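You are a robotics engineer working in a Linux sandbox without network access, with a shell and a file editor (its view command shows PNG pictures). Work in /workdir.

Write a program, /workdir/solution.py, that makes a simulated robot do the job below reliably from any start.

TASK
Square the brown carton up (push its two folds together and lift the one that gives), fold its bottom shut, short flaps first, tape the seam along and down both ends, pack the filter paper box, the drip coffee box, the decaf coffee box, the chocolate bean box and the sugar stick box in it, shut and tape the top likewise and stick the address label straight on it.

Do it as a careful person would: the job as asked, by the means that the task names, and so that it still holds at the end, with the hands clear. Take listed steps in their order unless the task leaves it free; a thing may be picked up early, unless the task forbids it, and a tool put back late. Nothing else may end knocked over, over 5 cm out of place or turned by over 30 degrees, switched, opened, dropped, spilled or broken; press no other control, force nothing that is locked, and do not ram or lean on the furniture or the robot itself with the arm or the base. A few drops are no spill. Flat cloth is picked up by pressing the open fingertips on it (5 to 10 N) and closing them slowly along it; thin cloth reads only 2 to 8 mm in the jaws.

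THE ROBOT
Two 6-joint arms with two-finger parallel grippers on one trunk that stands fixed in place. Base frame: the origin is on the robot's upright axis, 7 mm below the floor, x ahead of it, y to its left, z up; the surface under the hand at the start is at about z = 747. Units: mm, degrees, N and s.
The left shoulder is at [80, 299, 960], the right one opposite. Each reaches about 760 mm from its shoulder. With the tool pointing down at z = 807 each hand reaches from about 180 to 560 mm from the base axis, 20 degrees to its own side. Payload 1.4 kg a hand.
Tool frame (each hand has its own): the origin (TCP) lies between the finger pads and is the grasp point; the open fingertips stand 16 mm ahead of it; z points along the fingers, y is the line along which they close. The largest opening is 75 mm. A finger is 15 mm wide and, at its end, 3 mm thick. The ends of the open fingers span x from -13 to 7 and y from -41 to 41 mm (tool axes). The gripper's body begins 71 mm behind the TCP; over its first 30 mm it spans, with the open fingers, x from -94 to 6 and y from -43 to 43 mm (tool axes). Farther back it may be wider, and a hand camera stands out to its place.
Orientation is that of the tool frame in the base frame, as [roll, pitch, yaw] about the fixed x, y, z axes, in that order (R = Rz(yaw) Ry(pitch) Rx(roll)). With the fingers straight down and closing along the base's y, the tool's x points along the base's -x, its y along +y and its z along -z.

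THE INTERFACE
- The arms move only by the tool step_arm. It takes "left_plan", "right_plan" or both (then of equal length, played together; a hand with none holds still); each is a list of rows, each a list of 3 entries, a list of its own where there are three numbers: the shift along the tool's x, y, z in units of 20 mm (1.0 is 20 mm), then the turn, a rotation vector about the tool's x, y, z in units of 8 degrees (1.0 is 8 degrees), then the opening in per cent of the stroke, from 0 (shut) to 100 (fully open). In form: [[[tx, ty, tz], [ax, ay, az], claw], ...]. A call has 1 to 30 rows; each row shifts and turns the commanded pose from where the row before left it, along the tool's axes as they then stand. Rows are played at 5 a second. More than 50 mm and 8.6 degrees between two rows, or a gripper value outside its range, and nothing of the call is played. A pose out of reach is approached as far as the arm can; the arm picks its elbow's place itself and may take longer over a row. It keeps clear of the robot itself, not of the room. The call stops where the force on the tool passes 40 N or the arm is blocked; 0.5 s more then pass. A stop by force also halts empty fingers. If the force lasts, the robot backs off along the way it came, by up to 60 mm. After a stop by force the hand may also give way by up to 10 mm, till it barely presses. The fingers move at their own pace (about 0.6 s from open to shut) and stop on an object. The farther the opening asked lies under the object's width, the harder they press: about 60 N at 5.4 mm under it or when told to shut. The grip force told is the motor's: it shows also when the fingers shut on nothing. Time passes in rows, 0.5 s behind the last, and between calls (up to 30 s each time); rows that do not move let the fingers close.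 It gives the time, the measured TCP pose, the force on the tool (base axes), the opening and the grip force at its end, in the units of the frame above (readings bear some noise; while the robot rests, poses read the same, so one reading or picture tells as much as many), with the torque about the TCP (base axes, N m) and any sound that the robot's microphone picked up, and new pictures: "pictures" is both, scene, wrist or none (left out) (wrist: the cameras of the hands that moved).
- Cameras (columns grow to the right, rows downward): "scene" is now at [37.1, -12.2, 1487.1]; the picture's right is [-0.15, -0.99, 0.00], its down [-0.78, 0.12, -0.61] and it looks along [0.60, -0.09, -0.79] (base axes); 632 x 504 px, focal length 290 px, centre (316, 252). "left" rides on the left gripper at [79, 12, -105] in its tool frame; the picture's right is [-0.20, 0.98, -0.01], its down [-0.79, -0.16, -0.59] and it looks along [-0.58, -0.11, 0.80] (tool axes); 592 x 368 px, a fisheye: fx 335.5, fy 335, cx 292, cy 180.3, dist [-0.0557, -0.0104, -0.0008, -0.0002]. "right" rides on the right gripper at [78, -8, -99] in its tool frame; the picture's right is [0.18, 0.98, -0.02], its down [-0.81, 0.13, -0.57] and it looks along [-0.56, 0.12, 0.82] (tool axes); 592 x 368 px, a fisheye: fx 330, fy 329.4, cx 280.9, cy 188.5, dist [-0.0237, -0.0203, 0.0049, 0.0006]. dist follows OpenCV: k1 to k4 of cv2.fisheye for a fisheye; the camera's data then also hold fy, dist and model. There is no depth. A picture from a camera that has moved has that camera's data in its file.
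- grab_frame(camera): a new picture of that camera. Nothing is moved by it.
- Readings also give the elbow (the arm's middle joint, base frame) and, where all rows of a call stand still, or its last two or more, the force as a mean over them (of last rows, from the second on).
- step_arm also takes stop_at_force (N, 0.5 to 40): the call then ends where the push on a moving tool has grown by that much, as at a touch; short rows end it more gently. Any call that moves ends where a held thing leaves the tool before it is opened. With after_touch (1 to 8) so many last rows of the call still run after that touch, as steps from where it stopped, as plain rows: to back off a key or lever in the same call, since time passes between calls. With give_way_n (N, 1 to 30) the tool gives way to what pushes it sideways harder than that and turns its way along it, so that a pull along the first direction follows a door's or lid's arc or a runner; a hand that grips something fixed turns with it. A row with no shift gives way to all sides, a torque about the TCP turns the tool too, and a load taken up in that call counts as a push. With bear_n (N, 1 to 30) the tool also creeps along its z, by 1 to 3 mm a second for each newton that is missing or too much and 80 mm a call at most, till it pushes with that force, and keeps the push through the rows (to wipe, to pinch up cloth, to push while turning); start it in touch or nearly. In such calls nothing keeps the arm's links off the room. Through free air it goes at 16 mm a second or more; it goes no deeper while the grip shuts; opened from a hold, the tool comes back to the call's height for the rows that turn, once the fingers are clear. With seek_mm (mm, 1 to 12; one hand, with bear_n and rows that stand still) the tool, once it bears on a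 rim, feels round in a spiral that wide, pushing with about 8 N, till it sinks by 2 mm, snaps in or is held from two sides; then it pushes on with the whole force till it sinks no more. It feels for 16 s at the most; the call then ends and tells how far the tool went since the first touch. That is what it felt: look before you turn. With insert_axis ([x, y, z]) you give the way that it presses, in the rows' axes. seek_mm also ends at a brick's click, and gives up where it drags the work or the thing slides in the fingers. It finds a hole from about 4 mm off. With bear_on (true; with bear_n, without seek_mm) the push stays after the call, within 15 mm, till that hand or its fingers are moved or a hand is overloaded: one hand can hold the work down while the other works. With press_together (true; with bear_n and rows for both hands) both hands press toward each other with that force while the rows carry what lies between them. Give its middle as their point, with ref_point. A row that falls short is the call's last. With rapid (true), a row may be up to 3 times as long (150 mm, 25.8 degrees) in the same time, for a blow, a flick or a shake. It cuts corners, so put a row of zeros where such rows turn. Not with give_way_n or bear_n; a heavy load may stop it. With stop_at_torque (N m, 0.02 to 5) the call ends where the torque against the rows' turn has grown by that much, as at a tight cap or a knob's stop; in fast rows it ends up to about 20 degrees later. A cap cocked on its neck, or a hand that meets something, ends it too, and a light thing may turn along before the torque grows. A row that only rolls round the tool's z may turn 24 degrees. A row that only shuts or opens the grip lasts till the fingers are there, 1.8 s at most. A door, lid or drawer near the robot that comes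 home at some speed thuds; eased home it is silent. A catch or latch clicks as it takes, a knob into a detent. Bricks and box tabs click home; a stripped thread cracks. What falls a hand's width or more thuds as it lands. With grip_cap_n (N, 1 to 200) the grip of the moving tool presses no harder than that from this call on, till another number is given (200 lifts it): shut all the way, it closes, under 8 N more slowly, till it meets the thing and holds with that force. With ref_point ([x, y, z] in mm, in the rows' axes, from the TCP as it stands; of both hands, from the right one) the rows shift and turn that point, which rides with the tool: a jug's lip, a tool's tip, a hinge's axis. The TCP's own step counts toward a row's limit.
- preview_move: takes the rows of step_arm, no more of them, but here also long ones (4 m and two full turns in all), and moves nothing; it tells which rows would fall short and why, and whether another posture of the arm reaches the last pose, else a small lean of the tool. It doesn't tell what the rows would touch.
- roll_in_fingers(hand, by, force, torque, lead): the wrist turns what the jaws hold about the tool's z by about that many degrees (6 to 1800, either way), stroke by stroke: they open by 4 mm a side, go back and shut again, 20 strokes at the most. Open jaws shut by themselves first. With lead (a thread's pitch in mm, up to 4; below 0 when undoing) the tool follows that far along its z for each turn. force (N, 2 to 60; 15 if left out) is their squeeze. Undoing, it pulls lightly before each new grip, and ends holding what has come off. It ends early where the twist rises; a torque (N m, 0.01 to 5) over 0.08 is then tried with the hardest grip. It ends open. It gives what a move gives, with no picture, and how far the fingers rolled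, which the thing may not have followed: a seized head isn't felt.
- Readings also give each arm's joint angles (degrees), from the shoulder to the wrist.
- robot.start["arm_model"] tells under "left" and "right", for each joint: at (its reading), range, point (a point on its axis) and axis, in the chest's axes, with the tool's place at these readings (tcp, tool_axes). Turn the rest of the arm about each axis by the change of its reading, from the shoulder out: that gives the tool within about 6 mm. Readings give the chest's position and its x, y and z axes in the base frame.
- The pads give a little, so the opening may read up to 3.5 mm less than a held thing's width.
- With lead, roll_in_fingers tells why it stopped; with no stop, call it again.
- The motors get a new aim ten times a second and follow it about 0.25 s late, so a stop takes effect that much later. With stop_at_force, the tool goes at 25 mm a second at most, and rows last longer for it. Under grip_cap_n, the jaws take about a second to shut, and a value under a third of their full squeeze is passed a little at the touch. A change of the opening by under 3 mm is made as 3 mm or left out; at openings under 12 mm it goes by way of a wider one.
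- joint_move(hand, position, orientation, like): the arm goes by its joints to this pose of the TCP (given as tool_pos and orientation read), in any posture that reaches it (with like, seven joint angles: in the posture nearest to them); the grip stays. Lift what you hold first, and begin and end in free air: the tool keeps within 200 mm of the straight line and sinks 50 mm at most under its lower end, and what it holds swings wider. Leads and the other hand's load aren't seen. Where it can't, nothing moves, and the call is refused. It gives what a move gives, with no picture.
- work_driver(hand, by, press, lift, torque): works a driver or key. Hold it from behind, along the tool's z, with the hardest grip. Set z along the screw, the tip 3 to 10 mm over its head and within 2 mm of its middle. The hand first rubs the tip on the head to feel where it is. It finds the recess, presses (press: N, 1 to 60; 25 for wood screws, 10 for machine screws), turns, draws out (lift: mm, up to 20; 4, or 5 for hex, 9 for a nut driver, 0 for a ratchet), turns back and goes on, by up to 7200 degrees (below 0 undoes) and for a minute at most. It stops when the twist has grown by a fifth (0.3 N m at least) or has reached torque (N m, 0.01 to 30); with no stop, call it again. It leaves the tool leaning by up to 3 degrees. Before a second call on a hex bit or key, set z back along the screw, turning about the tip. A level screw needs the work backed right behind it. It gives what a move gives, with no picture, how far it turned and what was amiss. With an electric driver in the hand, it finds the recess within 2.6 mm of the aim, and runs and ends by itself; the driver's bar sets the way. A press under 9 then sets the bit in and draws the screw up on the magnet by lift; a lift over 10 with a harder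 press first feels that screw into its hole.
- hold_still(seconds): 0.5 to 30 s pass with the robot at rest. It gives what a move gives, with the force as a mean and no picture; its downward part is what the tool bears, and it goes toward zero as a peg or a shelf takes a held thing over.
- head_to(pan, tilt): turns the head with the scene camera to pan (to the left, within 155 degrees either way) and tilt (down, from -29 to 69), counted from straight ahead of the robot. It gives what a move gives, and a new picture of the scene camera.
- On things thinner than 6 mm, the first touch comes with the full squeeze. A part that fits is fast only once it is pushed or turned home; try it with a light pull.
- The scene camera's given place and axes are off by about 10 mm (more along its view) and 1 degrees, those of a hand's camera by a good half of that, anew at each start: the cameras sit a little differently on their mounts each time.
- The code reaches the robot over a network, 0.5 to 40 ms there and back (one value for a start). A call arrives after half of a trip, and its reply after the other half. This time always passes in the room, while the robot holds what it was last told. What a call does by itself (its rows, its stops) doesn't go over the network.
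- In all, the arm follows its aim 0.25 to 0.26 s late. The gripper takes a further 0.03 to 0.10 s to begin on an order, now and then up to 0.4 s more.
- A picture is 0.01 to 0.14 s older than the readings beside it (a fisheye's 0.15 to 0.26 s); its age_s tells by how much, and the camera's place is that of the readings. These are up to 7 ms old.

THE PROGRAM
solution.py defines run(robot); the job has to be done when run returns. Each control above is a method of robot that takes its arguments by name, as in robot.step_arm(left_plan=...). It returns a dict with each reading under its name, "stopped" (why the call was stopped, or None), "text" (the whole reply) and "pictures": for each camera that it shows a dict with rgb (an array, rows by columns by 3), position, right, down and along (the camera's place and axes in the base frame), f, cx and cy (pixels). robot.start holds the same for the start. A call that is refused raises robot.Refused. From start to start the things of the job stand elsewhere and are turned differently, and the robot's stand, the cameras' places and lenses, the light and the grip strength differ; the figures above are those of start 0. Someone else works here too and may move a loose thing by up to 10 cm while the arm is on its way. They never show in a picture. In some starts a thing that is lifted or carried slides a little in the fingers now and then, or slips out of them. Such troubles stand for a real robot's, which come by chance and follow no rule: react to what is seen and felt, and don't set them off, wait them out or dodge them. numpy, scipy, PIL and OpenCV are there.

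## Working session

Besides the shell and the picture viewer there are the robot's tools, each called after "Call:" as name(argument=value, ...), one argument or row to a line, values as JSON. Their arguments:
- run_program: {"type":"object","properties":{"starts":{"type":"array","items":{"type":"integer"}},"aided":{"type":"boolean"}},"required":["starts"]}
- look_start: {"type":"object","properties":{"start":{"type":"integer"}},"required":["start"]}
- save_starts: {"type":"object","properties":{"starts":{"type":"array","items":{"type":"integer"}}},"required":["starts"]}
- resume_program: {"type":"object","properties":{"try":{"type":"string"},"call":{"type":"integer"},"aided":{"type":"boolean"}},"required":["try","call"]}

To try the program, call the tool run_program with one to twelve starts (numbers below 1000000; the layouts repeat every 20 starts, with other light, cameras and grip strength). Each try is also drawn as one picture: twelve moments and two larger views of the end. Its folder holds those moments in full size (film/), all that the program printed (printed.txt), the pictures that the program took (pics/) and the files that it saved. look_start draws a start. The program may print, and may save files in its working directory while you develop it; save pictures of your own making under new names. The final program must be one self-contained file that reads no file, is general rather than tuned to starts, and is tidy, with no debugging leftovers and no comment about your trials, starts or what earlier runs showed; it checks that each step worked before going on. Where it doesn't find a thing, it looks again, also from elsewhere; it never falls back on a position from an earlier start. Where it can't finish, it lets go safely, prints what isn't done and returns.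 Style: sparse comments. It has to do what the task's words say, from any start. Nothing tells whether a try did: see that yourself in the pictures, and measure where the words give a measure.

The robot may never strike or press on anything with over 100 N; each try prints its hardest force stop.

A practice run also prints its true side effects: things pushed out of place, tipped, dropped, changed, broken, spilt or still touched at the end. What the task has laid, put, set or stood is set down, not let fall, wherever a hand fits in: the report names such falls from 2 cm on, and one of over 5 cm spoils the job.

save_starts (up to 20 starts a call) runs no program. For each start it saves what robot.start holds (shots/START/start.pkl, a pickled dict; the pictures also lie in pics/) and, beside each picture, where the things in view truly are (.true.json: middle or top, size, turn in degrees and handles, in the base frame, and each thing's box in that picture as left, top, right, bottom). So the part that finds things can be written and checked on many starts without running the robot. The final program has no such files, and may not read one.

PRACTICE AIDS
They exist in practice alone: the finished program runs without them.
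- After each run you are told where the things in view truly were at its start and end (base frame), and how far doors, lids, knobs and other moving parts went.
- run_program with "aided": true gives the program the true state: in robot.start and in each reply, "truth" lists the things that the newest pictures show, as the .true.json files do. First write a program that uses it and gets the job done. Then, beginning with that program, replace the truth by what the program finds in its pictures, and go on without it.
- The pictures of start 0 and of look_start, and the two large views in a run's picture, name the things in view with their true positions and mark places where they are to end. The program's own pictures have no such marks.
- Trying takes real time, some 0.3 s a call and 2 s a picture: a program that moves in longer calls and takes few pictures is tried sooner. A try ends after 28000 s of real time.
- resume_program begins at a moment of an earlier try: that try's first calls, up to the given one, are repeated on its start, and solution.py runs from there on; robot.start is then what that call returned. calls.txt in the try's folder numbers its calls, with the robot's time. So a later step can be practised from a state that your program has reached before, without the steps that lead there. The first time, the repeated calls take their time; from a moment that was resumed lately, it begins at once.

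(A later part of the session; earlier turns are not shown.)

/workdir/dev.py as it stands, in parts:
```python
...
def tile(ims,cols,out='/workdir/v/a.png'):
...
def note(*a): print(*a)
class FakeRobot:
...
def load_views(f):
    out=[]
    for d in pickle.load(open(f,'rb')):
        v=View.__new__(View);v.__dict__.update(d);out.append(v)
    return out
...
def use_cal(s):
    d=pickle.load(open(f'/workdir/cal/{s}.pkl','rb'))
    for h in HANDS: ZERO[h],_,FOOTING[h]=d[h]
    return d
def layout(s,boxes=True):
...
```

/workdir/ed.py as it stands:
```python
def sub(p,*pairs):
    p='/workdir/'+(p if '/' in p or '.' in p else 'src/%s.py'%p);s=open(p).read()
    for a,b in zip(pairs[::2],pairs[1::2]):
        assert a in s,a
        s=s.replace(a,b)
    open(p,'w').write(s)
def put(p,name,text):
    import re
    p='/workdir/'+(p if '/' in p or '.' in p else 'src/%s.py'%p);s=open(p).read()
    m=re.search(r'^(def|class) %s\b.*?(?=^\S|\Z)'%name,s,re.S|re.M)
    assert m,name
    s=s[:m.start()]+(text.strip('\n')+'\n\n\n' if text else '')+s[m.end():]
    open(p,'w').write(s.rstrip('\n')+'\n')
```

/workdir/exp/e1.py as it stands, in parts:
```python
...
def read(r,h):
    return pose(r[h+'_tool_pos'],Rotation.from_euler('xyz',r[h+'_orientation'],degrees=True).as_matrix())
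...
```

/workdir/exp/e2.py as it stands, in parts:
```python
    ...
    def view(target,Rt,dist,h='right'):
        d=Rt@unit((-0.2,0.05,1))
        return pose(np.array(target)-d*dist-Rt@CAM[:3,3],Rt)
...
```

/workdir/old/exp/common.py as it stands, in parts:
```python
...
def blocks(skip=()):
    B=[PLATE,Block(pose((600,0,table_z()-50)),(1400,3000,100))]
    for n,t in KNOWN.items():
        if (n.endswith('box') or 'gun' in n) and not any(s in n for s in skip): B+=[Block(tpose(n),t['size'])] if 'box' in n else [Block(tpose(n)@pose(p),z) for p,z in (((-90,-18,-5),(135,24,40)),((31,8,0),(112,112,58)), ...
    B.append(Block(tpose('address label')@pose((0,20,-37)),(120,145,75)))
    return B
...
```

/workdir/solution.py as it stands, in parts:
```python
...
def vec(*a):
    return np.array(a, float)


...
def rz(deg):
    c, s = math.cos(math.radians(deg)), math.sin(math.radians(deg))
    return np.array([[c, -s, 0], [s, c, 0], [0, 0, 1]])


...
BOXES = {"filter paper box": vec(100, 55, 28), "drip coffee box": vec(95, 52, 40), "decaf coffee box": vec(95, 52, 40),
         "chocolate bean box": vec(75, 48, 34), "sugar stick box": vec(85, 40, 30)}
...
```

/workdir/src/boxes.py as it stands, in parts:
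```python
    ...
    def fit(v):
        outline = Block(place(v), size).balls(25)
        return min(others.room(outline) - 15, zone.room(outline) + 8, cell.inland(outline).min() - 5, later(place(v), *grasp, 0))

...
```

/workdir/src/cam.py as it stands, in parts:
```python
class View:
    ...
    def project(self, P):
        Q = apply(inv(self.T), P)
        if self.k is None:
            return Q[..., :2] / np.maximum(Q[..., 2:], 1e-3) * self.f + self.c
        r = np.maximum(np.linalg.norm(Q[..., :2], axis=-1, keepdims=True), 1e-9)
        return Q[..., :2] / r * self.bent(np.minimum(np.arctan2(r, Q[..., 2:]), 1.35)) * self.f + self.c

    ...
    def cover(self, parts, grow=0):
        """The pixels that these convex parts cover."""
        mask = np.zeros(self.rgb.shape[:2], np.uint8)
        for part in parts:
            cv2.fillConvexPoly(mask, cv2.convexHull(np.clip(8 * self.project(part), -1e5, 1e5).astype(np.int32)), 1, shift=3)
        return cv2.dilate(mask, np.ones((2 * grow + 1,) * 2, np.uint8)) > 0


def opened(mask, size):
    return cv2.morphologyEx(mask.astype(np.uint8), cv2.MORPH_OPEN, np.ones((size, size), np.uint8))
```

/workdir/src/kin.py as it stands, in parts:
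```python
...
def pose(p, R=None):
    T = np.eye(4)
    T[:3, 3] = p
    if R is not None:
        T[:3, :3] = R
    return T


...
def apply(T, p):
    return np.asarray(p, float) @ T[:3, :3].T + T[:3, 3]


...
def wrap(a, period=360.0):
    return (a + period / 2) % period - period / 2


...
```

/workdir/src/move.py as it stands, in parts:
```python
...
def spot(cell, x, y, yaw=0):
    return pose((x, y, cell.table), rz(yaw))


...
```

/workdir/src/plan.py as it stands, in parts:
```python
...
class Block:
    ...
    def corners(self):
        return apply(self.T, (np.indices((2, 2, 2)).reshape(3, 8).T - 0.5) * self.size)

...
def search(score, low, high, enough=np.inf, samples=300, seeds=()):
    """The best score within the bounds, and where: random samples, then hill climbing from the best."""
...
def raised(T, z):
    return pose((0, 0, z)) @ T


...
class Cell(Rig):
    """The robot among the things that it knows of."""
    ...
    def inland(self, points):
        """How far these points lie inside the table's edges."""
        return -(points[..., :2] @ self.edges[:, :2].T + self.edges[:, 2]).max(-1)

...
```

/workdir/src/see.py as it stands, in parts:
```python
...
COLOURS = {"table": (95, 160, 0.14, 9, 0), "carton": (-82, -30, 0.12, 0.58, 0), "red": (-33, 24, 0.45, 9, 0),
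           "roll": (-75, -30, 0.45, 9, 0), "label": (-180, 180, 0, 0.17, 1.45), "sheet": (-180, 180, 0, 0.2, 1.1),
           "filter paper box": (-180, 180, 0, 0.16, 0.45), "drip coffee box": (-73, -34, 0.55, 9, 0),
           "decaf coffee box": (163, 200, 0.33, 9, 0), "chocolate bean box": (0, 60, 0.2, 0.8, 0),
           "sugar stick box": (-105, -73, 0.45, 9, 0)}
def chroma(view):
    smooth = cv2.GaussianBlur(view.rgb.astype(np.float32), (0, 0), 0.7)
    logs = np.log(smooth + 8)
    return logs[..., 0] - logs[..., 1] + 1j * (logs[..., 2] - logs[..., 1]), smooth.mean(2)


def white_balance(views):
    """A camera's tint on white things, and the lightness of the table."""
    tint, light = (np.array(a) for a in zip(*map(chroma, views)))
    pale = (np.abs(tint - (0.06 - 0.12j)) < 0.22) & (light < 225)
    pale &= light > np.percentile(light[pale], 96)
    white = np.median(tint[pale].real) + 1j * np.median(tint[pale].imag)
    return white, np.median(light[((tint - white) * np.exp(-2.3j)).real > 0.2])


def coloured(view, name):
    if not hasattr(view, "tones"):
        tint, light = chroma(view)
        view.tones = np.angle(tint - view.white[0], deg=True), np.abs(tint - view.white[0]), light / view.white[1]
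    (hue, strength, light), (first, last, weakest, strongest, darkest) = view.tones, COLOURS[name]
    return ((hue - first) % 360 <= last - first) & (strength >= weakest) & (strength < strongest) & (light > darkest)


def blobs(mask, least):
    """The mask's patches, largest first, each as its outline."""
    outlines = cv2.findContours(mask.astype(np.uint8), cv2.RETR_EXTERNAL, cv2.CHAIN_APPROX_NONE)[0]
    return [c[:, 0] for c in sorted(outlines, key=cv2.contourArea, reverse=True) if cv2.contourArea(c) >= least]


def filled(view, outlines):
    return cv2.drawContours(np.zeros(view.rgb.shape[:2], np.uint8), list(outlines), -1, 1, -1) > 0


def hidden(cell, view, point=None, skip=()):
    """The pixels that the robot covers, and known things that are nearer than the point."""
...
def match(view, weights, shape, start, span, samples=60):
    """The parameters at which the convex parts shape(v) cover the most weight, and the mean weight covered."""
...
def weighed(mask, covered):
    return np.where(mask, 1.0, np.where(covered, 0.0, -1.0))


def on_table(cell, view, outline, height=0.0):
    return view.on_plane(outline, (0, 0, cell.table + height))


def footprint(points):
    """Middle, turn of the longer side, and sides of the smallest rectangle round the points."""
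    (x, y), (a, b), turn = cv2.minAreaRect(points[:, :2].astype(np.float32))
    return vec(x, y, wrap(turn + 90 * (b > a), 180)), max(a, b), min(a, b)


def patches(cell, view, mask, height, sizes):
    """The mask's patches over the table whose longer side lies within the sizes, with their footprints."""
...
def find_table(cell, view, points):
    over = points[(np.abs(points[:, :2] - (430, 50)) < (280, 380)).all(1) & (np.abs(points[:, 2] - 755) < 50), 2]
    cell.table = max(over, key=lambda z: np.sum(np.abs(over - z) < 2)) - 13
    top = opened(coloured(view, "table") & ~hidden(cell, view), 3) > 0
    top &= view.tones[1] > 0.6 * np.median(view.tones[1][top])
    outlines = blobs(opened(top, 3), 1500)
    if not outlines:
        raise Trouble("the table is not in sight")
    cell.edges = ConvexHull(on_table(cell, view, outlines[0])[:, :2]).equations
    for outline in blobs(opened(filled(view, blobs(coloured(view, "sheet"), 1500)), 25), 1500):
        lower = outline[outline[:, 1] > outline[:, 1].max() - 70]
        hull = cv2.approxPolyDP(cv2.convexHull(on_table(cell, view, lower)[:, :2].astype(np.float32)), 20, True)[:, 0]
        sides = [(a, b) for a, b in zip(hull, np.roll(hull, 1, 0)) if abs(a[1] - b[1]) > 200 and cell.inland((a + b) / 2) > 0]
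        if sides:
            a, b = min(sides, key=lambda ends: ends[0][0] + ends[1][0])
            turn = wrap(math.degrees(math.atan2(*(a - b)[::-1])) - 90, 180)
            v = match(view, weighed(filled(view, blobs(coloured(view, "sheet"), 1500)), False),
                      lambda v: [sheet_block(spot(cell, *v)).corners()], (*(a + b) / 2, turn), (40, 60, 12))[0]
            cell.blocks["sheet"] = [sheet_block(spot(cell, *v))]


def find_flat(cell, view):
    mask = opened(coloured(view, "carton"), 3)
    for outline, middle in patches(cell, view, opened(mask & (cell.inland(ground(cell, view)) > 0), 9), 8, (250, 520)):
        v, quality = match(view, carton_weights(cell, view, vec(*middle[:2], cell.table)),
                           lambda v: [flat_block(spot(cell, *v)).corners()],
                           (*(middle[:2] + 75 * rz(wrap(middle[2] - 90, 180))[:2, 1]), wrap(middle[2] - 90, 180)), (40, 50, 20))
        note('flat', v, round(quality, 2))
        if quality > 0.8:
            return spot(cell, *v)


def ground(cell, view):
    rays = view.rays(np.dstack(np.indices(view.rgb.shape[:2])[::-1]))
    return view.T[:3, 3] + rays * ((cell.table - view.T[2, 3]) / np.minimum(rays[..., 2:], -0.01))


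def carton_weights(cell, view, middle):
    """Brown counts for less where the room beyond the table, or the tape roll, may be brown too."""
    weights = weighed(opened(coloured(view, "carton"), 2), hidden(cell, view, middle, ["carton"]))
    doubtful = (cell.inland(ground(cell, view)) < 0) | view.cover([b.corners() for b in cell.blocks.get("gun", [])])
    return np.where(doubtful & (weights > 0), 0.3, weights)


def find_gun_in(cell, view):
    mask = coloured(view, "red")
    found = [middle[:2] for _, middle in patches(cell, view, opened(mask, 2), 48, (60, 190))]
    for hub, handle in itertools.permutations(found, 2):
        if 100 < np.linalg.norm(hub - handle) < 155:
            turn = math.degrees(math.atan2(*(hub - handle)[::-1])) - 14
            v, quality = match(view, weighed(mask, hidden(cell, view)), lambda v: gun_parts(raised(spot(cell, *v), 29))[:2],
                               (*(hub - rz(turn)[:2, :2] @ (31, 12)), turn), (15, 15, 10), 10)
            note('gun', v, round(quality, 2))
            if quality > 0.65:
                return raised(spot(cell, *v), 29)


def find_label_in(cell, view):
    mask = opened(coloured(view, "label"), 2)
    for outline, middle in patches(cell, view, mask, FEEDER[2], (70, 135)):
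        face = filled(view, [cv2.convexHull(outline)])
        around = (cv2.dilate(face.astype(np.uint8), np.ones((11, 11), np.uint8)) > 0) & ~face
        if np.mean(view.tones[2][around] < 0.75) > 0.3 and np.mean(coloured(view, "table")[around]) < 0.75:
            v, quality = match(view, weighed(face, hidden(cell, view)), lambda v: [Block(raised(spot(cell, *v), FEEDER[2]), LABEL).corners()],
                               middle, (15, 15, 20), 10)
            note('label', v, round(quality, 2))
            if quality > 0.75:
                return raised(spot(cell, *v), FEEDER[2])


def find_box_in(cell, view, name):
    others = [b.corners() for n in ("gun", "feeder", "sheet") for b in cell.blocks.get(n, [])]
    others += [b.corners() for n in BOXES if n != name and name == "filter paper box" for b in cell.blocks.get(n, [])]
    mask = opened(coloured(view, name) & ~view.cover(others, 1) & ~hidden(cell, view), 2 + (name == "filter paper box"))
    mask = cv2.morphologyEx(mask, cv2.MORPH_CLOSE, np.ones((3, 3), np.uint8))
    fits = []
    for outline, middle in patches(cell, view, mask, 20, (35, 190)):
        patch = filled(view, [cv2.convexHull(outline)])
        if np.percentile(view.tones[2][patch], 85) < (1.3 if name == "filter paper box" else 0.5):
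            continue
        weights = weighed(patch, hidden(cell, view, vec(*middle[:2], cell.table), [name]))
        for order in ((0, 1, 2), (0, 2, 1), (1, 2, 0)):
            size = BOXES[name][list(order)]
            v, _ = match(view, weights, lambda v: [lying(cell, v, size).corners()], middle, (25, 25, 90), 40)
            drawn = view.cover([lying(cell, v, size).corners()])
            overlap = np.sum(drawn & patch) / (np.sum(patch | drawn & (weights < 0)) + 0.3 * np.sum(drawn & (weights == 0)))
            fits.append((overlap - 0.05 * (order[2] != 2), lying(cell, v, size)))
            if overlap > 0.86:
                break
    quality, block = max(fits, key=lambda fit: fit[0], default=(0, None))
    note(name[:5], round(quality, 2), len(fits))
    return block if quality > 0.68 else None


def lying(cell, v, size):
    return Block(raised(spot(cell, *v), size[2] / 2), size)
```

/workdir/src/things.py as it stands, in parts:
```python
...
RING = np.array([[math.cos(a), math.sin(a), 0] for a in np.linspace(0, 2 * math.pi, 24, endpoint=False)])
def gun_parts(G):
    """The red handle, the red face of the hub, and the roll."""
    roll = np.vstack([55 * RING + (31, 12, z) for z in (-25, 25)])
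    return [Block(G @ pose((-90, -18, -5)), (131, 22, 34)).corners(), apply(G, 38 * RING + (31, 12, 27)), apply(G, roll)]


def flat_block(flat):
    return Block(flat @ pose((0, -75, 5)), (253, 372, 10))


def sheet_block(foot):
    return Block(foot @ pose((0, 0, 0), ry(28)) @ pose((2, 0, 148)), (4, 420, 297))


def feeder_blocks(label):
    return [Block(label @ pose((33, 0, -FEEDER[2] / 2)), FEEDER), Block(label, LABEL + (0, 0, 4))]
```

```bash
cd /workdir && python3 - <<'E'
from ed import *
sub('src/things.py','Block(G @ pose((-90, -18, -5)), (131, 22, 34)).corners(), apply(G, 38 * RING + (31, 12, 27))','Block(G @ pose((-88, -18, 0)), (129, 18.5, 27)).corners(), apply(G, 35.5 * RING + (32, 11, 27))','55 * RING + (31, 12, z)','55 * RING + (32, 11, z)')
E
time python3 tsee.py $(seq 0 19) 2>&1 | tail -24
```

```text
0 z1 [0 2 0] -1,-2,0 3,1,1 -2,-1,0 0,1,2 1,-1,0 0,-1,-1 0,1,5 1,1,3 | 10 87 96 91 86 92 97 78 83 | 2
1 z0 [0 1 0] 0,-2,0 5,0,0 -1,-2,-1 -1,0,1! 0,1,-1 3,-1,-2 -3,2,1 3,3,-1 | 2 87 97 92 85 95 94 76 96 | 2
2 z2 [2 1 0] 1,-3,0 7,1,0 -1,-2,-1 -1,-1,3 -1,1,0 -1,-1,-4 0,1,7 3,5,1 | -5 75 93 85 76 92 85 74 92 | 1
3 z0 [0 7 0] -1,-1,-1 2,2,-1 -- -5,-3,0! 0,0,1 1,4,-3 -1,-2,-1 6,2,0 | -12 75 86 74 93 89 82 95 | 1
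4 z0 [-1  6  0] -8,-3,1 1,0,0 -- 3,1,4 0,-2,-1 -1,1,0 0,-3,-6 2,2,-2 | 86 85 76 95 97 73 96 | 2
5 z1 [3 1 0] -1,0,1 6,2,0 -1,0,0 7,-2,1 -1,-1,1 -2,-1,2 -- 2,3,1 | 1 83 95 88 71 96 95 68 95 | 2
6 z1 [1 2 0] 2,-3,0 4,1,0 -2,1,0 0,1,-3! -1,-1,1 0,0,2 -1,-2,1! 3,2,0 | -5 83 95 87 73 94 96 82 97 | 2
Traceback (most recent call last):
  File "/workdir/tsee.py", line 15, in <module>
    F=find_flat(c,v);c.blocks['carton']=[flat_block(F)]
                                         ~~~~~~~~~~^^^
  File "<string>", line 83, in flat_block
ValueError: matmul: Input operand 0 does not have enough dimensions (has 0, gufunc core with signature (n?,k),(k,m?)->(n?,m?) requires 1)
real	0m11.861s
user	0m11.501s
sys	0m0.565s
```

```bash
cd /workdir && cat > dbg.py <<'E'
exec(open('/workdir/dev.py').read())
ims=[]
for s in map(int,sys.argv[1:]):
    d=use_cal(s);V=load_views(f'cal/{s}_fitted.pkl');t=layout(s)
    c=Cell(FakeRobot(s));v=V[-1];v.white=white_balance(V[-3:])
    find_table(c,v,d['points'])
    im=v.rgb.copy()
    cols={'red':(255,0,0),'carton':(160,110,40),'label':(255,255,255),'table':(0,0,200),'decaf coffee box':(0,255,255),'drip coffee box':(255,140,0),'sugar stick box':(255,255,0),'chocolate bean box':(255,100,200)}
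    o=np.zeros_like(im)
    for n,k in cols.items(): o[coloured(v,n)]=k
    o[hidden(c,v)]//=3
    for b in c.blocks.get('sheet',[]): cv2.polylines(im,[cv2.convexHull(v.project(b.corners()).astype(np.int32))],True,(0,255,0))
    ims+=[im[90:390],o[90:390]]
tile(ims,2)
E
python3 dbg.py 3 4 7
```

```text
(no output)
```

View /workdir/v/a.png

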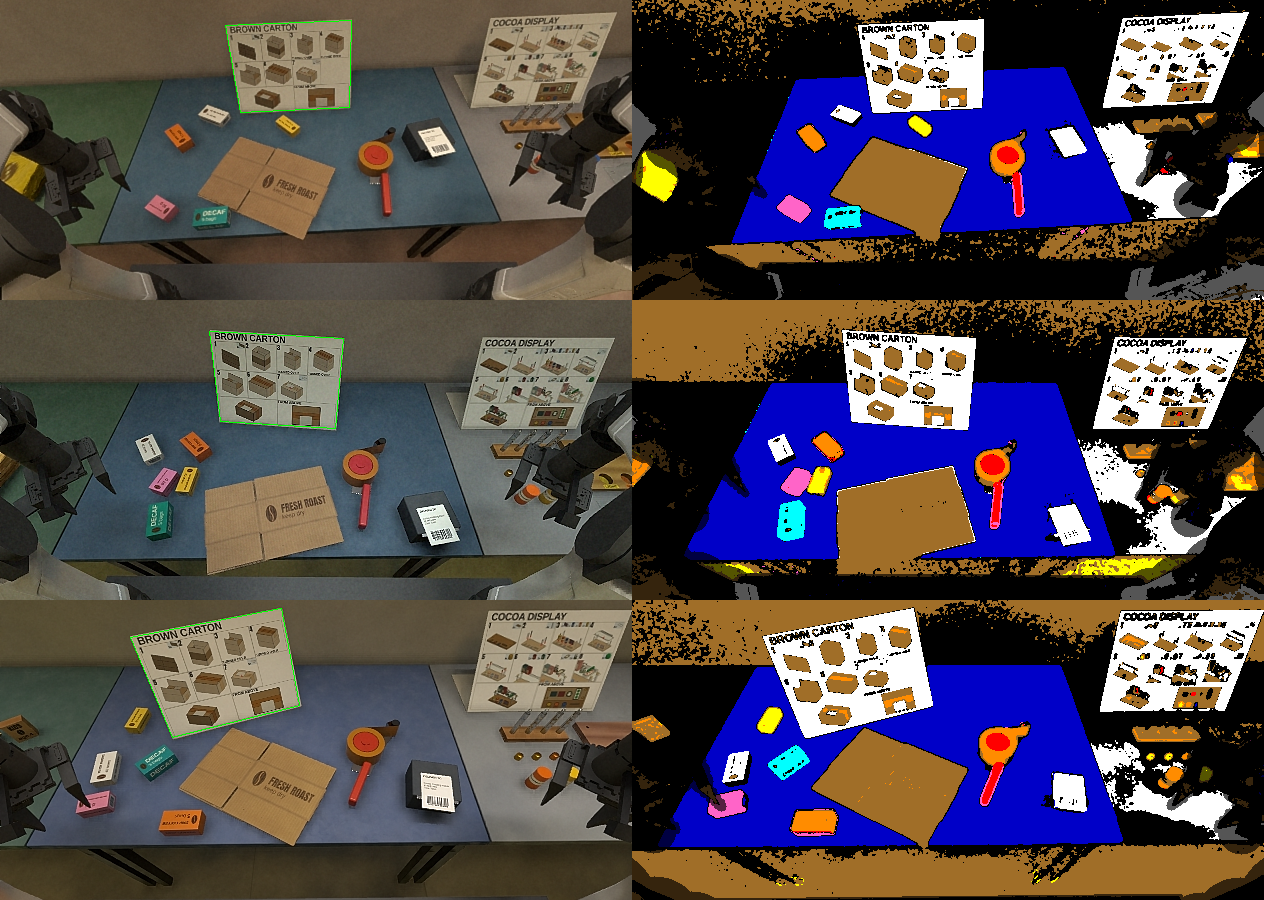

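```bash
cd /workdir && cat > dbg2.py <<'E'
exec(open('/workdir/dev.py').read())
for s,n in ((7,'drip coffee box'),(4,'drip coffee box'),(3,'sugar stick box'),(1,'sugar stick box')):
    d=use_cal(s);V=load_views(f'cal/{s}_fitted.pkl');t=layout(s)
    v=V[-1];v.white=white_balance(V[-3:]);coloured(v,'red')
    x,y=v.project(t.blocks[n][0].T[:3,3]).astype(int)
    print(s,n)
    for a,k in zip(v.tones,(1,100,10)): print(' '.join('%4d'%(k*b) for b in a[y-2:y+18,x]))
s=7;d=use_cal(s);V=load_views(f'cal/{s}_fitted.pkl');v=V[-1];v.white=white_balance(V[-3:]);c=Cell(FakeRobot(s));find_table(c,v,d['points']);find_flat(c,v)
print([footprint(on_table(c,v,o,8)) for o in blobs(opened(coloured(v,'carton')&(c.inland(ground(c,v))>0),9),500)])
E
python3 dbg2.py
```

```text
7 drip coffee box
 -57  -56  -59  -58  -55  -58  -60  -59  -54  -48  -44  -24   -8    1   13   51   92  107  111  113
  94   92  127  116   85   97  107  100   82   71   81   54   43   37   31   23   26   30   32   32
  12   11    7    8   12   13   12   13   13   10    6    4    4    4    5    6    7    8    8    8
4 drip coffee box
 -50  -49  -47  -48  -47  -47  -49  -50  -52  -51  -43  -33  -22    1   47   96  119  127  129  131
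  99   95   94  116  107   91   95   99  104   97   73   54   46   30   18   19   26   30   32   32
  13   13   12    9   10   13   13   13   13   13   14   13    9    7    8    8    8    8    8    8
3 sugar stick box
 -82  -82  -81  -80  -79  -79  -79  -78  -79 -119  138  134  136  138  138  137  137  138  139  139
 139  141  102   84   76   82   97   73   30    6   15   28   36   37   38   39   40   40   39   38
  14   14   17   19   18   13    9    7    8    8    8    8    8    8    9    9    9    9    9   10
1 sugar stick box
 -82  -83  -83  -83  -83  -83  -83  -83  -83  -83  -82  -82  -81  -79  -75  -59   78   96   99  108
 122  143  150  143  125  111  105  101   94   86   81   83   81   61   32    8    4    7    9    9
  13   11   11   12   13   15   15   15   15   15   14   11    9    7    6    5    5    5    6    6
flat [533.25 222.6  -27.35] 0.56
[(array([531.74,  53.29,  28.26]), 356.6288757324219, 189.6588897705078)]
```

```bash
cd /workdir && python3 - <<'E'
from ed import *
put('src/see.py','white_balance','''def white_balance(views):
    """A camera's tint on white things; the table's lightness, and its tint beside that white."""
    tint, light = (np.array(a) for a in zip(*map(chroma, views)))
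    pale = (np.abs(tint - (0.06 - 0.12j)) < 0.22) & (light < 225)
    white = middling(tint[pale & (light > np.percentile(light[pale], 96))])
    table = ((tint - white) * np.exp(-2.3j)).real > 0.15
    return white, np.median(light[table]), middling(tint[table]) - white
''')
sub('src/see.py','def white_balance','''def middling(tints):
    return np.median(tints.real) + 1j * np.median(tints.imag)


def white_balance''')
put('src/see.py','coloured','''def coloured(view, name):
    if not hasattr(view, "tint"):
        tint, light = chroma(view)
        view.tint, view.light = tint - view.white[0], light / view.white[1]
    first, last, weakest, strongest, darkest = COLOURS[name]
    hue, strength = np.angle(view.tint, deg=True), np.abs(view.tint)
    return ((hue - first) % 360 <= last - first) & (strength >= weakest) & (strength < strongest) & (view.light > darkest)


def grown(mask, by):
    return cv2.dilate(mask.astype(np.uint8), np.ones((2 * by + 1,) * 2, np.uint8)) > 0


def fringed(view, patch):
    """The patch with the rim in which its colour runs into the table's."""
    share = (view.tint - view.white[2]) / (middling(view.tint[patch]) - view.white[2])
    return patch | grown(patch, 4) & (share.real > np.where(view.light < 0.7, 0.25, 0.5)) & (np.abs(np.angle(share)) < 0.4)
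''')
sub('src/see.py','top &= view.tones[1] > 0.6 * np.median(view.tones[1][top])','top &= np.abs(view.tint / view.white[2] - 1) < 0.45',
'on_table(cell, view, outlines[0])','on_table(cell, view, np.vstack(outlines))',
'view.tones[2][patch], 85','view.light[patch], 85',
'''        weights = weighed(patch, hidden(''','''        patch = fringed(view, patch)
        weights = weighed(patch, hidden(''')
put('src/see.py','find_label_in','''def find_label_in(cell, view):
    fits = []
    for outline, middle in patches(cell, view, opened(coloured(view, "label"), 2), FEEDER[2], (70, 135)):
        face = filled(view, [cv2.convexHull(outline)])
        if np.mean(view.light[grown(face, 7) & ~grown(face, 2)] < 0.75) > 0.25:
            fits.append(match(view, weighed(face, hidden(cell, view)),
                              lambda v: [Block(raised(spot(cell, *v), FEEDER[2]), LABEL).corners()], middle, (15, 15, 20), 10))
    v, quality = max(fits, key=lambda fit: fit[1], default=(None, 0))
    note('label', v, round(quality, 2))
    return raised(spot(cell, *v), FEEDER[2]) if quality > 0.75 else None
''')
E
time python3 tsee.py $(seq 0 19) 2>&1 | tail -24
```

```text
0 z1 [ 0 -1  0] -2,-3,1 3,0,1 -1,-2,0 -1,1,1 1,0,-1 0,0,0 1,3,3 -- | 10 87 96 91 90 93 92 85 65 | 1
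1 z0 [ 0 -2  0] -1,-4,0 5,-1,0 0,-3,0 0,1,1 -1,1,-2 4,0,-1 -1,3,1 2,1,0 | 2 87 97 92 89 94 93 80 94 | 1
2 z2 [ 1 -1  0] 0,-5,0 6,-1,0 -1,-4,-1 0,0,2 0,0,-1 0,1,0 0,2,4 1,3,1 | -5 75 93 85 86 95 94 82 95 | 1
3 z0 [0 3 0] -1,-2,-1 3,0,0 -5,-2,-1 2,0,-1 -2,0,2 0,4,-2 0,0,0 3,2,0 | -12 75 97 86 87 92 93 89 96 | 1
4 z0 [2 1 0] -7,-5,2 5,0,0 -3,0,1 3,3,1 0,-1,1 -1,0,0 1,0,-1 0,2,0 | 86 97 85 89 94 96 88 96 | 1
5 z1 [ 1 -1  0] -2,-1,1 5,1,0 -2,-1,0 4,0,0 -1,0,-1 -2,-1,1 5,3,-1 0,2,1 | 1 83 96 88 81 93 95 76 95 | 2
6 z1 [0 0 0] 0,-4,0 4,0,0 -1,-1,0 -1,3,-1 0,0,2 -2,0,1 1,1,0 1,1,1 | -5 83 95 87 85 95 97 90 97 | 2
7 z2 [ 1 -1  0] -2,-3,0 3,-2,-1 -1,-3,1 1,1,1 -2,2,2 -1,0,1 4,0,-1 1,2,1 | -13 79 96 89 92 91 96 81 95 | 1
8 z1 [-1  0  0] -2,-3,0 3,-1,0 -2,-3,0 0,2,-1 -1,0,-8 -2,0,4 3,6,5 3,1,-1 | -13 82 96 89 91 91 93 74 88 | 1
9 z3 [ 1 -3  0] -4,-3,0 5,-1,1 0,-2,1 -1,1,0 -1,-1,1 1,1,0 0,2,-4 0,1,1 | -7 73 96 90 92 94 92 80 96 | 1
10 z0 [2 0 0] -1,-5,1 5,0,1 0,-1,0 -3,-1,2! 0,-1,-5 0,3,1 2,2,-2 0,3,0 | -2 76 94 85 83 92 93 79 96 | 2
11 z3 [-2 -2  0] -1,-6,1 3,-1,0 -3,-3,1 1,0,1 -2,0,1 1,3,0 2,2,4 -1,0,0 | -1 77 94 86 84 96 89 85 96 | 1
Traceback (most recent call last):
  File "/workdir/tsee.py", line 15, in <module>
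    F=find_flat(c,v);c.blocks['carton']=[flat_block(F)]
                                         ~~~~~~~~~~^^^
  File "<string>", line 83, in flat_block
ValueError: matmul: Input operand 0 does not have enough dimensions (has 0, gufunc core with signature (n?,k),(k,m?)->(n?,m?) requires 1)
real	0m17.381s
user	0m16.841s
sys	0m0.768s
```

```bash
cd /workdir && cat > dbg2.py <<'E'
exec(open('/workdir/dev.py').read())
ims=[];M=match
def match(view,w,shape,*a):
    v,q=M(view,w,shape,*a);P=view.project(np.vstack(shape(v)));c=P.mean(0).astype(int);r=int(np.ptp(P,axis=0).max()*0.7)
    k=200/(2*r);sl=np.s_[c[1]-r:c[1]+r,c[0]-r:c[0]+r]
    for im in (view.rgb[sl],np.dstack([(w[sl]*100+128).astype(np.uint8)]*3)):
        im=cv2.resize(im,(200,200),interpolation=cv2.INTER_NEAREST)
        for p in shape(v): cv2.polylines(im,[cv2.convexHull(((view.project(p)+.5-c+r)*k).astype(np.int32))],True,(0,255,0))
        if ON: ims.append(im)
    return v,q
for a in sys.argv[1:]:
    s,n=a.split(':');s=int(s);ON=False
    d=use_cal(s);V=load_views(f'cal/{s}_fitted.pkl');t=layout(s)
    v=V[-1];v.white=white_balance(V[-3:]);c=Cell(FakeRobot(s));find_table(c,v,d['points'])
    c.blocks['gun']=t.blocks['gun'];c.blocks['feeder']=feeder_blocks(find_label_in(c,v));ON=True
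    if n=='flat': find_flat(c,v)
    else: find_box_in(c,v,[k for k in BOXES if k.startswith(n)][0])
tile(ims,6)
E
python3 dbg2.py 8:drip 10:sugar 0:filter 12:flat | grep -v label
```

```text
drip  0.74 3
sugar 0.83 2
filte 0.65 3
flat [272.85  74.61  12.32] 0.79
```

View /workdir/v/a.png

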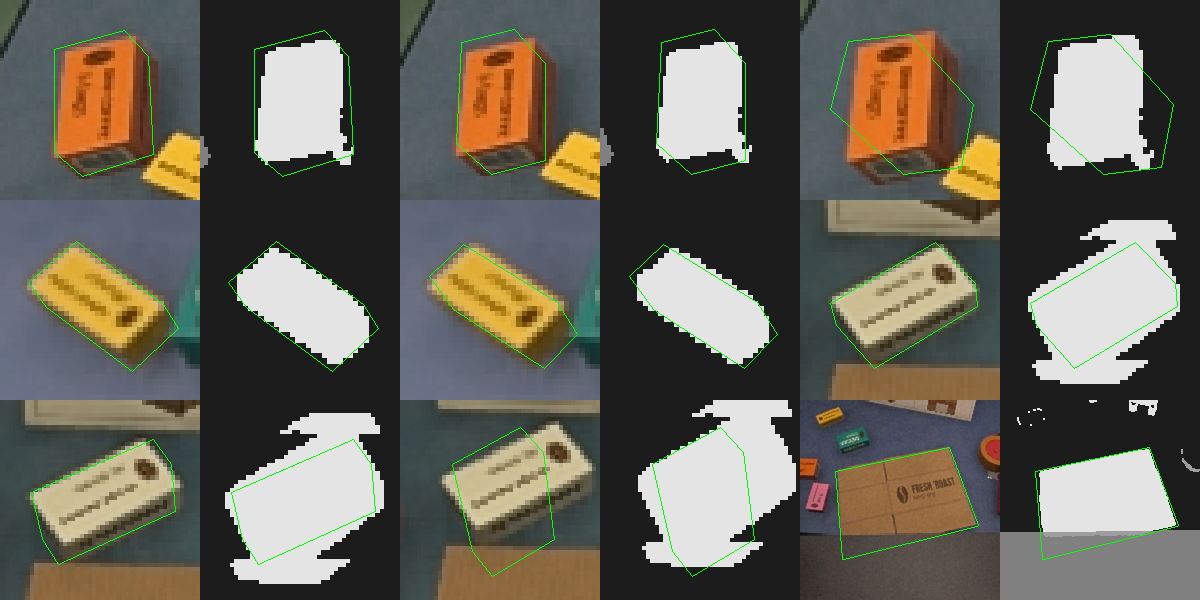

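```bash
cd /workdir && python3 - <<'E'
from ed import *
put('src/see.py','match','''def match(layers, start, span, samples=60):
    """Fit outlines to pictures. Each layer is a view, its pixels' weights, and the convex parts shape(v) to lay over them.
    Gives the parameters v that cover the most weight, how well the first layer is filled, and that weight."""
    start, span = np.array(start, float), np.array(span, float)
    windows = []
    for view, weights, shape in layers:
        seen = view.project(np.vstack([p for step in np.vstack([np.diag(span), -np.diag(span)]) for p in shape(start + step)]))
        low, high = (np.clip(p, 0, weights.shape[::-1]).astype(int) for p in (seen.min(0) - 8, seen.max(0) + 8))
        if (high - low).min() < 4:
            return start, 0.0, 0.0
        zoom = 360 / (high - low).max()
        field = cv2.resize(weights[low[1]:high[1], low[0]:high[0]].astype(np.float32), None, fx=zoom, fy=zoom)
        windows.append((view, shape, low, zoom, field, cv2.GaussianBlur(field, (0, 0), max(2, 0.9 * zoom))))

    def drawn(v, view, shape, low, zoom, field, _):
        canvas, parts = np.zeros(field.shape, np.uint8), shape(v)
        points = 8 * ((view.project(np.vstack(parts)) - low + 0.5) * zoom - 0.5)
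        for part in np.split(np.clip(points, -1e5, 1e5).astype(np.int32), np.cumsum([len(p) for p in parts])[:-1]):
            cv2.fillConvexPoly(canvas, cv2.convexHull(part), 1, shift=3)
        return canvas

    def score(v):
        doubt, canvases = 0.002 * np.sum(((v - start) / span) ** 2), [drawn(v, *w) for w in windows]
        return sum((cv2.mean(w[5], c)[0] - doubt) * cv2.countNonZero(c) / w[3] ** 2 for w, c in zip(windows, canvases))

    v = search(score, start - span, start + span, samples=samples, seeds=[start])[1]
    for step in (3.0, -1.5):
        simplex = v + step * np.vstack([np.zeros(len(v)), np.eye(len(v))])
        v = minimize(lambda u: -score(u), v, method="Nelder-Mead", options={"initial_simplex": simplex, "xatol": 0.1, "fatol": 9}).x
    covered = windows[0][4][drawn(v, *windows[0]) > 0]
    return v, covered.sum() / (np.maximum(np.abs(covered), 0.2).sum() + 1), score(v)
''')
s=open('src/see.py').read()
a=s.index('def fringed');b=s.index('def blobs');s=s[:a]+s[b:];open('src/see.py','w').write(s)
sub('src/see.py','''match(view, weighed(filled(view, blobs(coloured(view, "sheet"), 1500)), False),
                      lambda v: [sheet_block(spot(cell, *v)).corners()], (''','''match([(view, weighed(paper, False), lambda v: [sheet_block(spot(cell, *v)).corners()])],
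                      (''',
'''    for outline in blobs(opened(filled(view, blobs(coloured(view, "sheet"), 1500)), 25), 1500):''','''    paper = filled(view, blobs(coloured(view, "sheet"), 1500))
    for outline in blobs(opened(paper, 25), 1500):''',
'''v, quality = match(view, carton_weights(cell, view, vec(*middle[:2], cell.table)),
                           lambda v: [flat_block(spot(cell, *v)).corners()],
                           (*(middle[:2] + 75 * rz(wrap(middle[2] - 90, 180))[:2, 1]), wrap(middle[2] - 90, 180)), (40, 50, 20))''',
'''turn, weights = wrap(middle[2] - 90, 180), carton_weights(cell, view, vec(*middle[:2], cell.table))
        v, quality, _ = match([(view, weights, lambda v: [flat_block(spot(cell, *v)).corners()])],
                              (*(middle[:2] + 75 * rz(turn)[:2, 1]), turn), (40, 50, 20))''',
'''v, quality = match(view, weighed(mask, hidden(cell, view)), lambda v: gun_parts(raised(spot(cell, *v), 29))[:2],
                               (''','''v, quality, _ = match([(view, weighed(mask, hidden(cell, view)), lambda v: gun_parts(raised(spot(cell, *v), 29))[:2])],
                                  (''',
'''match(view, weighed(face, hidden(cell, view)),
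                              lambda v: [Block(raised(spot(cell, *v), FEEDER[2]), LABEL).corners()], middle,''','''match([(view, weighed(face, hidden(cell, view)),
                                lambda v: [Block(raised(spot(cell, *v), FEEDER[2]), LABEL).corners()])], middle,''',
'v, quality = max(fits, key=lambda fit: fit[1], default=(None, 0))','v, quality, _ = max(fits, key=lambda fit: fit[1], default=(None, 0, 0))')
put('src/see.py','find_box_in','''def find_box_in(cell, view, name):
    white = name == "filter paper box"
    others = ["gun", "feeder", "sheet"] + [n for n in BOXES if white and n != name]
    mask = coloured(view, name) & ~view.cover([b.corners() for n in others for b in cell.blocks.get(n, [])], 1)
    mask = opened(cv2.morphologyEx((mask & ~hidden(cell, view)).astype(np.uint8), cv2.MORPH_CLOSE, np.ones((3, 3), np.uint8)), 3)
    fits = []
    for outline, middle in patches(cell, view, mask, 25, (35, 190)):
        patch = filled(view, [cv2.convexHull(outline)])
        lit = np.percentile(view.light[patch], 80)
        if lit < (1.3 if white else 0.6):
            continue
        top = filled(view, [cv2.convexHull(np.argwhere(patch & (view.light > 0.75 * lit))[:, ::-1].astype(np.int32))])
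        covered = hidden(cell, view, vec(*middle[:2], cell.table + 20), [name])
        for order in ((0, 1, 2), (0, 2, 1), (1, 2, 0)):
            size = BOXES[name][list(order)]
            v, quality, weight = match([(view, weighed(top, covered), lambda v: [lying(cell, v, size).corners()[1::2]]),
                                        (view, 0.5 * weighed(patch, covered | (view.light < 0.55 * lit)),
                                         lambda v: [lying(cell, v, size).corners()])], middle, (25, 25, 90), 30)
            quality *= np.mean(view.cover([lying(cell, v, size).corners()], 1)[patch])
            note('  ', order, round(quality, 2), round(weight / (top.sum() + 0.5 * patch.sum()), 2))
            if quality > 0.65:
                fits.append((weight / (top.sum() + 0.5 * patch.sum()) - 0.03 * (order[2] != 2), lying(cell, v, size)))
    quality, block = max(fits, key=lambda fit: fit[0], default=(0, None))
    note(name[:5], round(quality, 2), len(fits))
    return block
''')
sub('src/see.py','(-180, 180, 0, 0.16, 0.45)','(-180, 180, 0, 0.2, 1.15)')
E
sed -i "s/^Q=\[\];note=lambda \*a:Q.append(\(.*\))$/Q=[];note=lambda *a:a[0]=='  ' or Q.append(\1)/" tsee.py
time python3 tsee.py $(seq 0 19) 2>&1 | tail -24
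```

```text
0 z1 [1 0 0] -1,-3,1 4,0,1 -1,-2,0 -1,0,1 1,0,0 1,1,-1 0,1,1 0,-1,-1 | 11 99 100 94 88 87 76 84 87 | 3
1 z0 [-1 -2  0] -2,-3,0 5,-1,0 -1,-3,0 1,0,1 0,2,-1 1,2,0 -1,0,1 0,1,0 | 3 98 100 94 90 88 89 91 91 | 3
2 z2 [1 1 0] 0,-5,0 5,0,0 -3,-3,-1 -1,0,1 0,2,0 1,1,0 -1,0,1 1,2,-1 | -5 92 100 87 79 86 83 81 86 | 3
3 z0 [2 1 0] 0,-2,-1 6,0,0 -1,-2,-1 0,0,0 0,0,2 1,1,-1 -3,-1,-1 1,2,0 | -12 92 100 89 82 86 86 82 85 | 3
4 z0 [3 0 0] -6,-5,2 7,-1,0 -1,-1,1 -1,1,0 1,1,1 2,2,2 -1,-1,-3 0,1,0 | 97 100 93 86 87 81 80 88 | 3
5 z1 [ 3 -1  0] -1,-2,1 6,0,0 -1,-1,-1 -2,2,1 1,0,0 1,0,1 0,0,0 0,1,0 | 2 94 100 91 82 85 86 84 86 | 3
6 z1 [0 0 0] 1,-4,0 3,0,0 -2,-1,0 -1,0,0 -1,0,1 0,1,1 0,0,0 0,0,0 | -4 95 100 90 86 87 79 88 89 | 3
7 z2 [2 0 0] -1,-2,0 3,-1,-1 -1,-2,1 1,0,0 0,0,1 -1,0,-1 0,0,-1 1,2,0 | -13 93 100 92 84 90 76 87 89 | 3
8 z1 [-1  3  0] -2,-3,0 2,-1,0 -4,-1,-1 1,1,-1 0,0,-4 0,0,1 0,1,1 1,1,-1 | -14 97 100 92 88 83 72 85 86 | 3
9 z3 [1 0 0] -3,-1,-1 5,0,1 -1,-1,1 0,0,0 0,1,2 1,1,0 0,-1,-1 1,1,1 | -7 89 100 96 84 84 88 83 88 | 3
10 z0 [2 1 0] -1,-5,1 4,0,0 -2,-1,0 -1,0,-3 1,1,0 1,3,0 0,-1,-3 0,1,-1 | -2 91 100 88 77 83 84 80 89 | 3
11 z3 [0 0 0] 1,-5,1 5,0,0 -2,-2,1 -1,-1,1 0,1,2 0,4,1 0,0,3 0,1,0 | 0 93 100 89 80 86 83 79 89 | 3
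12 z1 [0 1 0] -7,-3,1 5,-1,0 -2,-2,0 -2,1,0 1,1,0 2,2,0 0,0,1 1,2,0 | -6 94 100 93 81 84 85 79 88 | 3
13 z0 [0 0 0] 0,-4,1 4,0,0 -2,-3,0 -1,-1,-1 1,0,0 0,1,-1 -1,1,0 0,3,0 | 2 96 100 89 88 86 87 88 90 | 3
14 z0 [ 1 -2  0] -1,-4,1 6,0,0 -1,-3,0 0,0,1 0,1,2 0,1,2 0,0,1 2,1,1 | -2 82 100 88 85 80 79 83 86 | 3
15 z2 [ 1 -1  0] -5,-4,2 5,2,1 -1,-1,1 -1,0,1 2,1,-3 1,2,0 -2,-1,0 1,1,-1 | 4 96 100 93 85 84 86 73 87 | 3
16 z-1 [ 2 -1  1] 1,-4,1 6,0,1 -1,-3,1 -2,0,-3 0,1,-1 1,1,0 -1,0,2 1,0,1 | -6 94 100 89 80 86 85 78 87 | 3
17 z2 [0 1 0] 0,-2,1 4,2,1 -2,-1,-1 1,0,1 0,0,0 -2,0,1 -1,0,3 1,1,0 | 8 97 100 90 89 89 74 81 91 | 3
18 z2 [0 0 0] 1,0,0 3,1,0 -2,-2,-1 0,1,0 1,1,0 -1,-1,1 -1,0,0 1,1,0 | 8 95 100 84 87 90 78 85 92 | 4
19 z1 [-1  3  0] -2,-4,0 1,1,0 -- -2,1,0 0,1,-1 1,-2,2 0,0,0 1,0,-1 | 24 96 0 92 86 87 81 79 86 | 3
real	0m59.246s
user	0m57.507s
sys	0m1.996s
```

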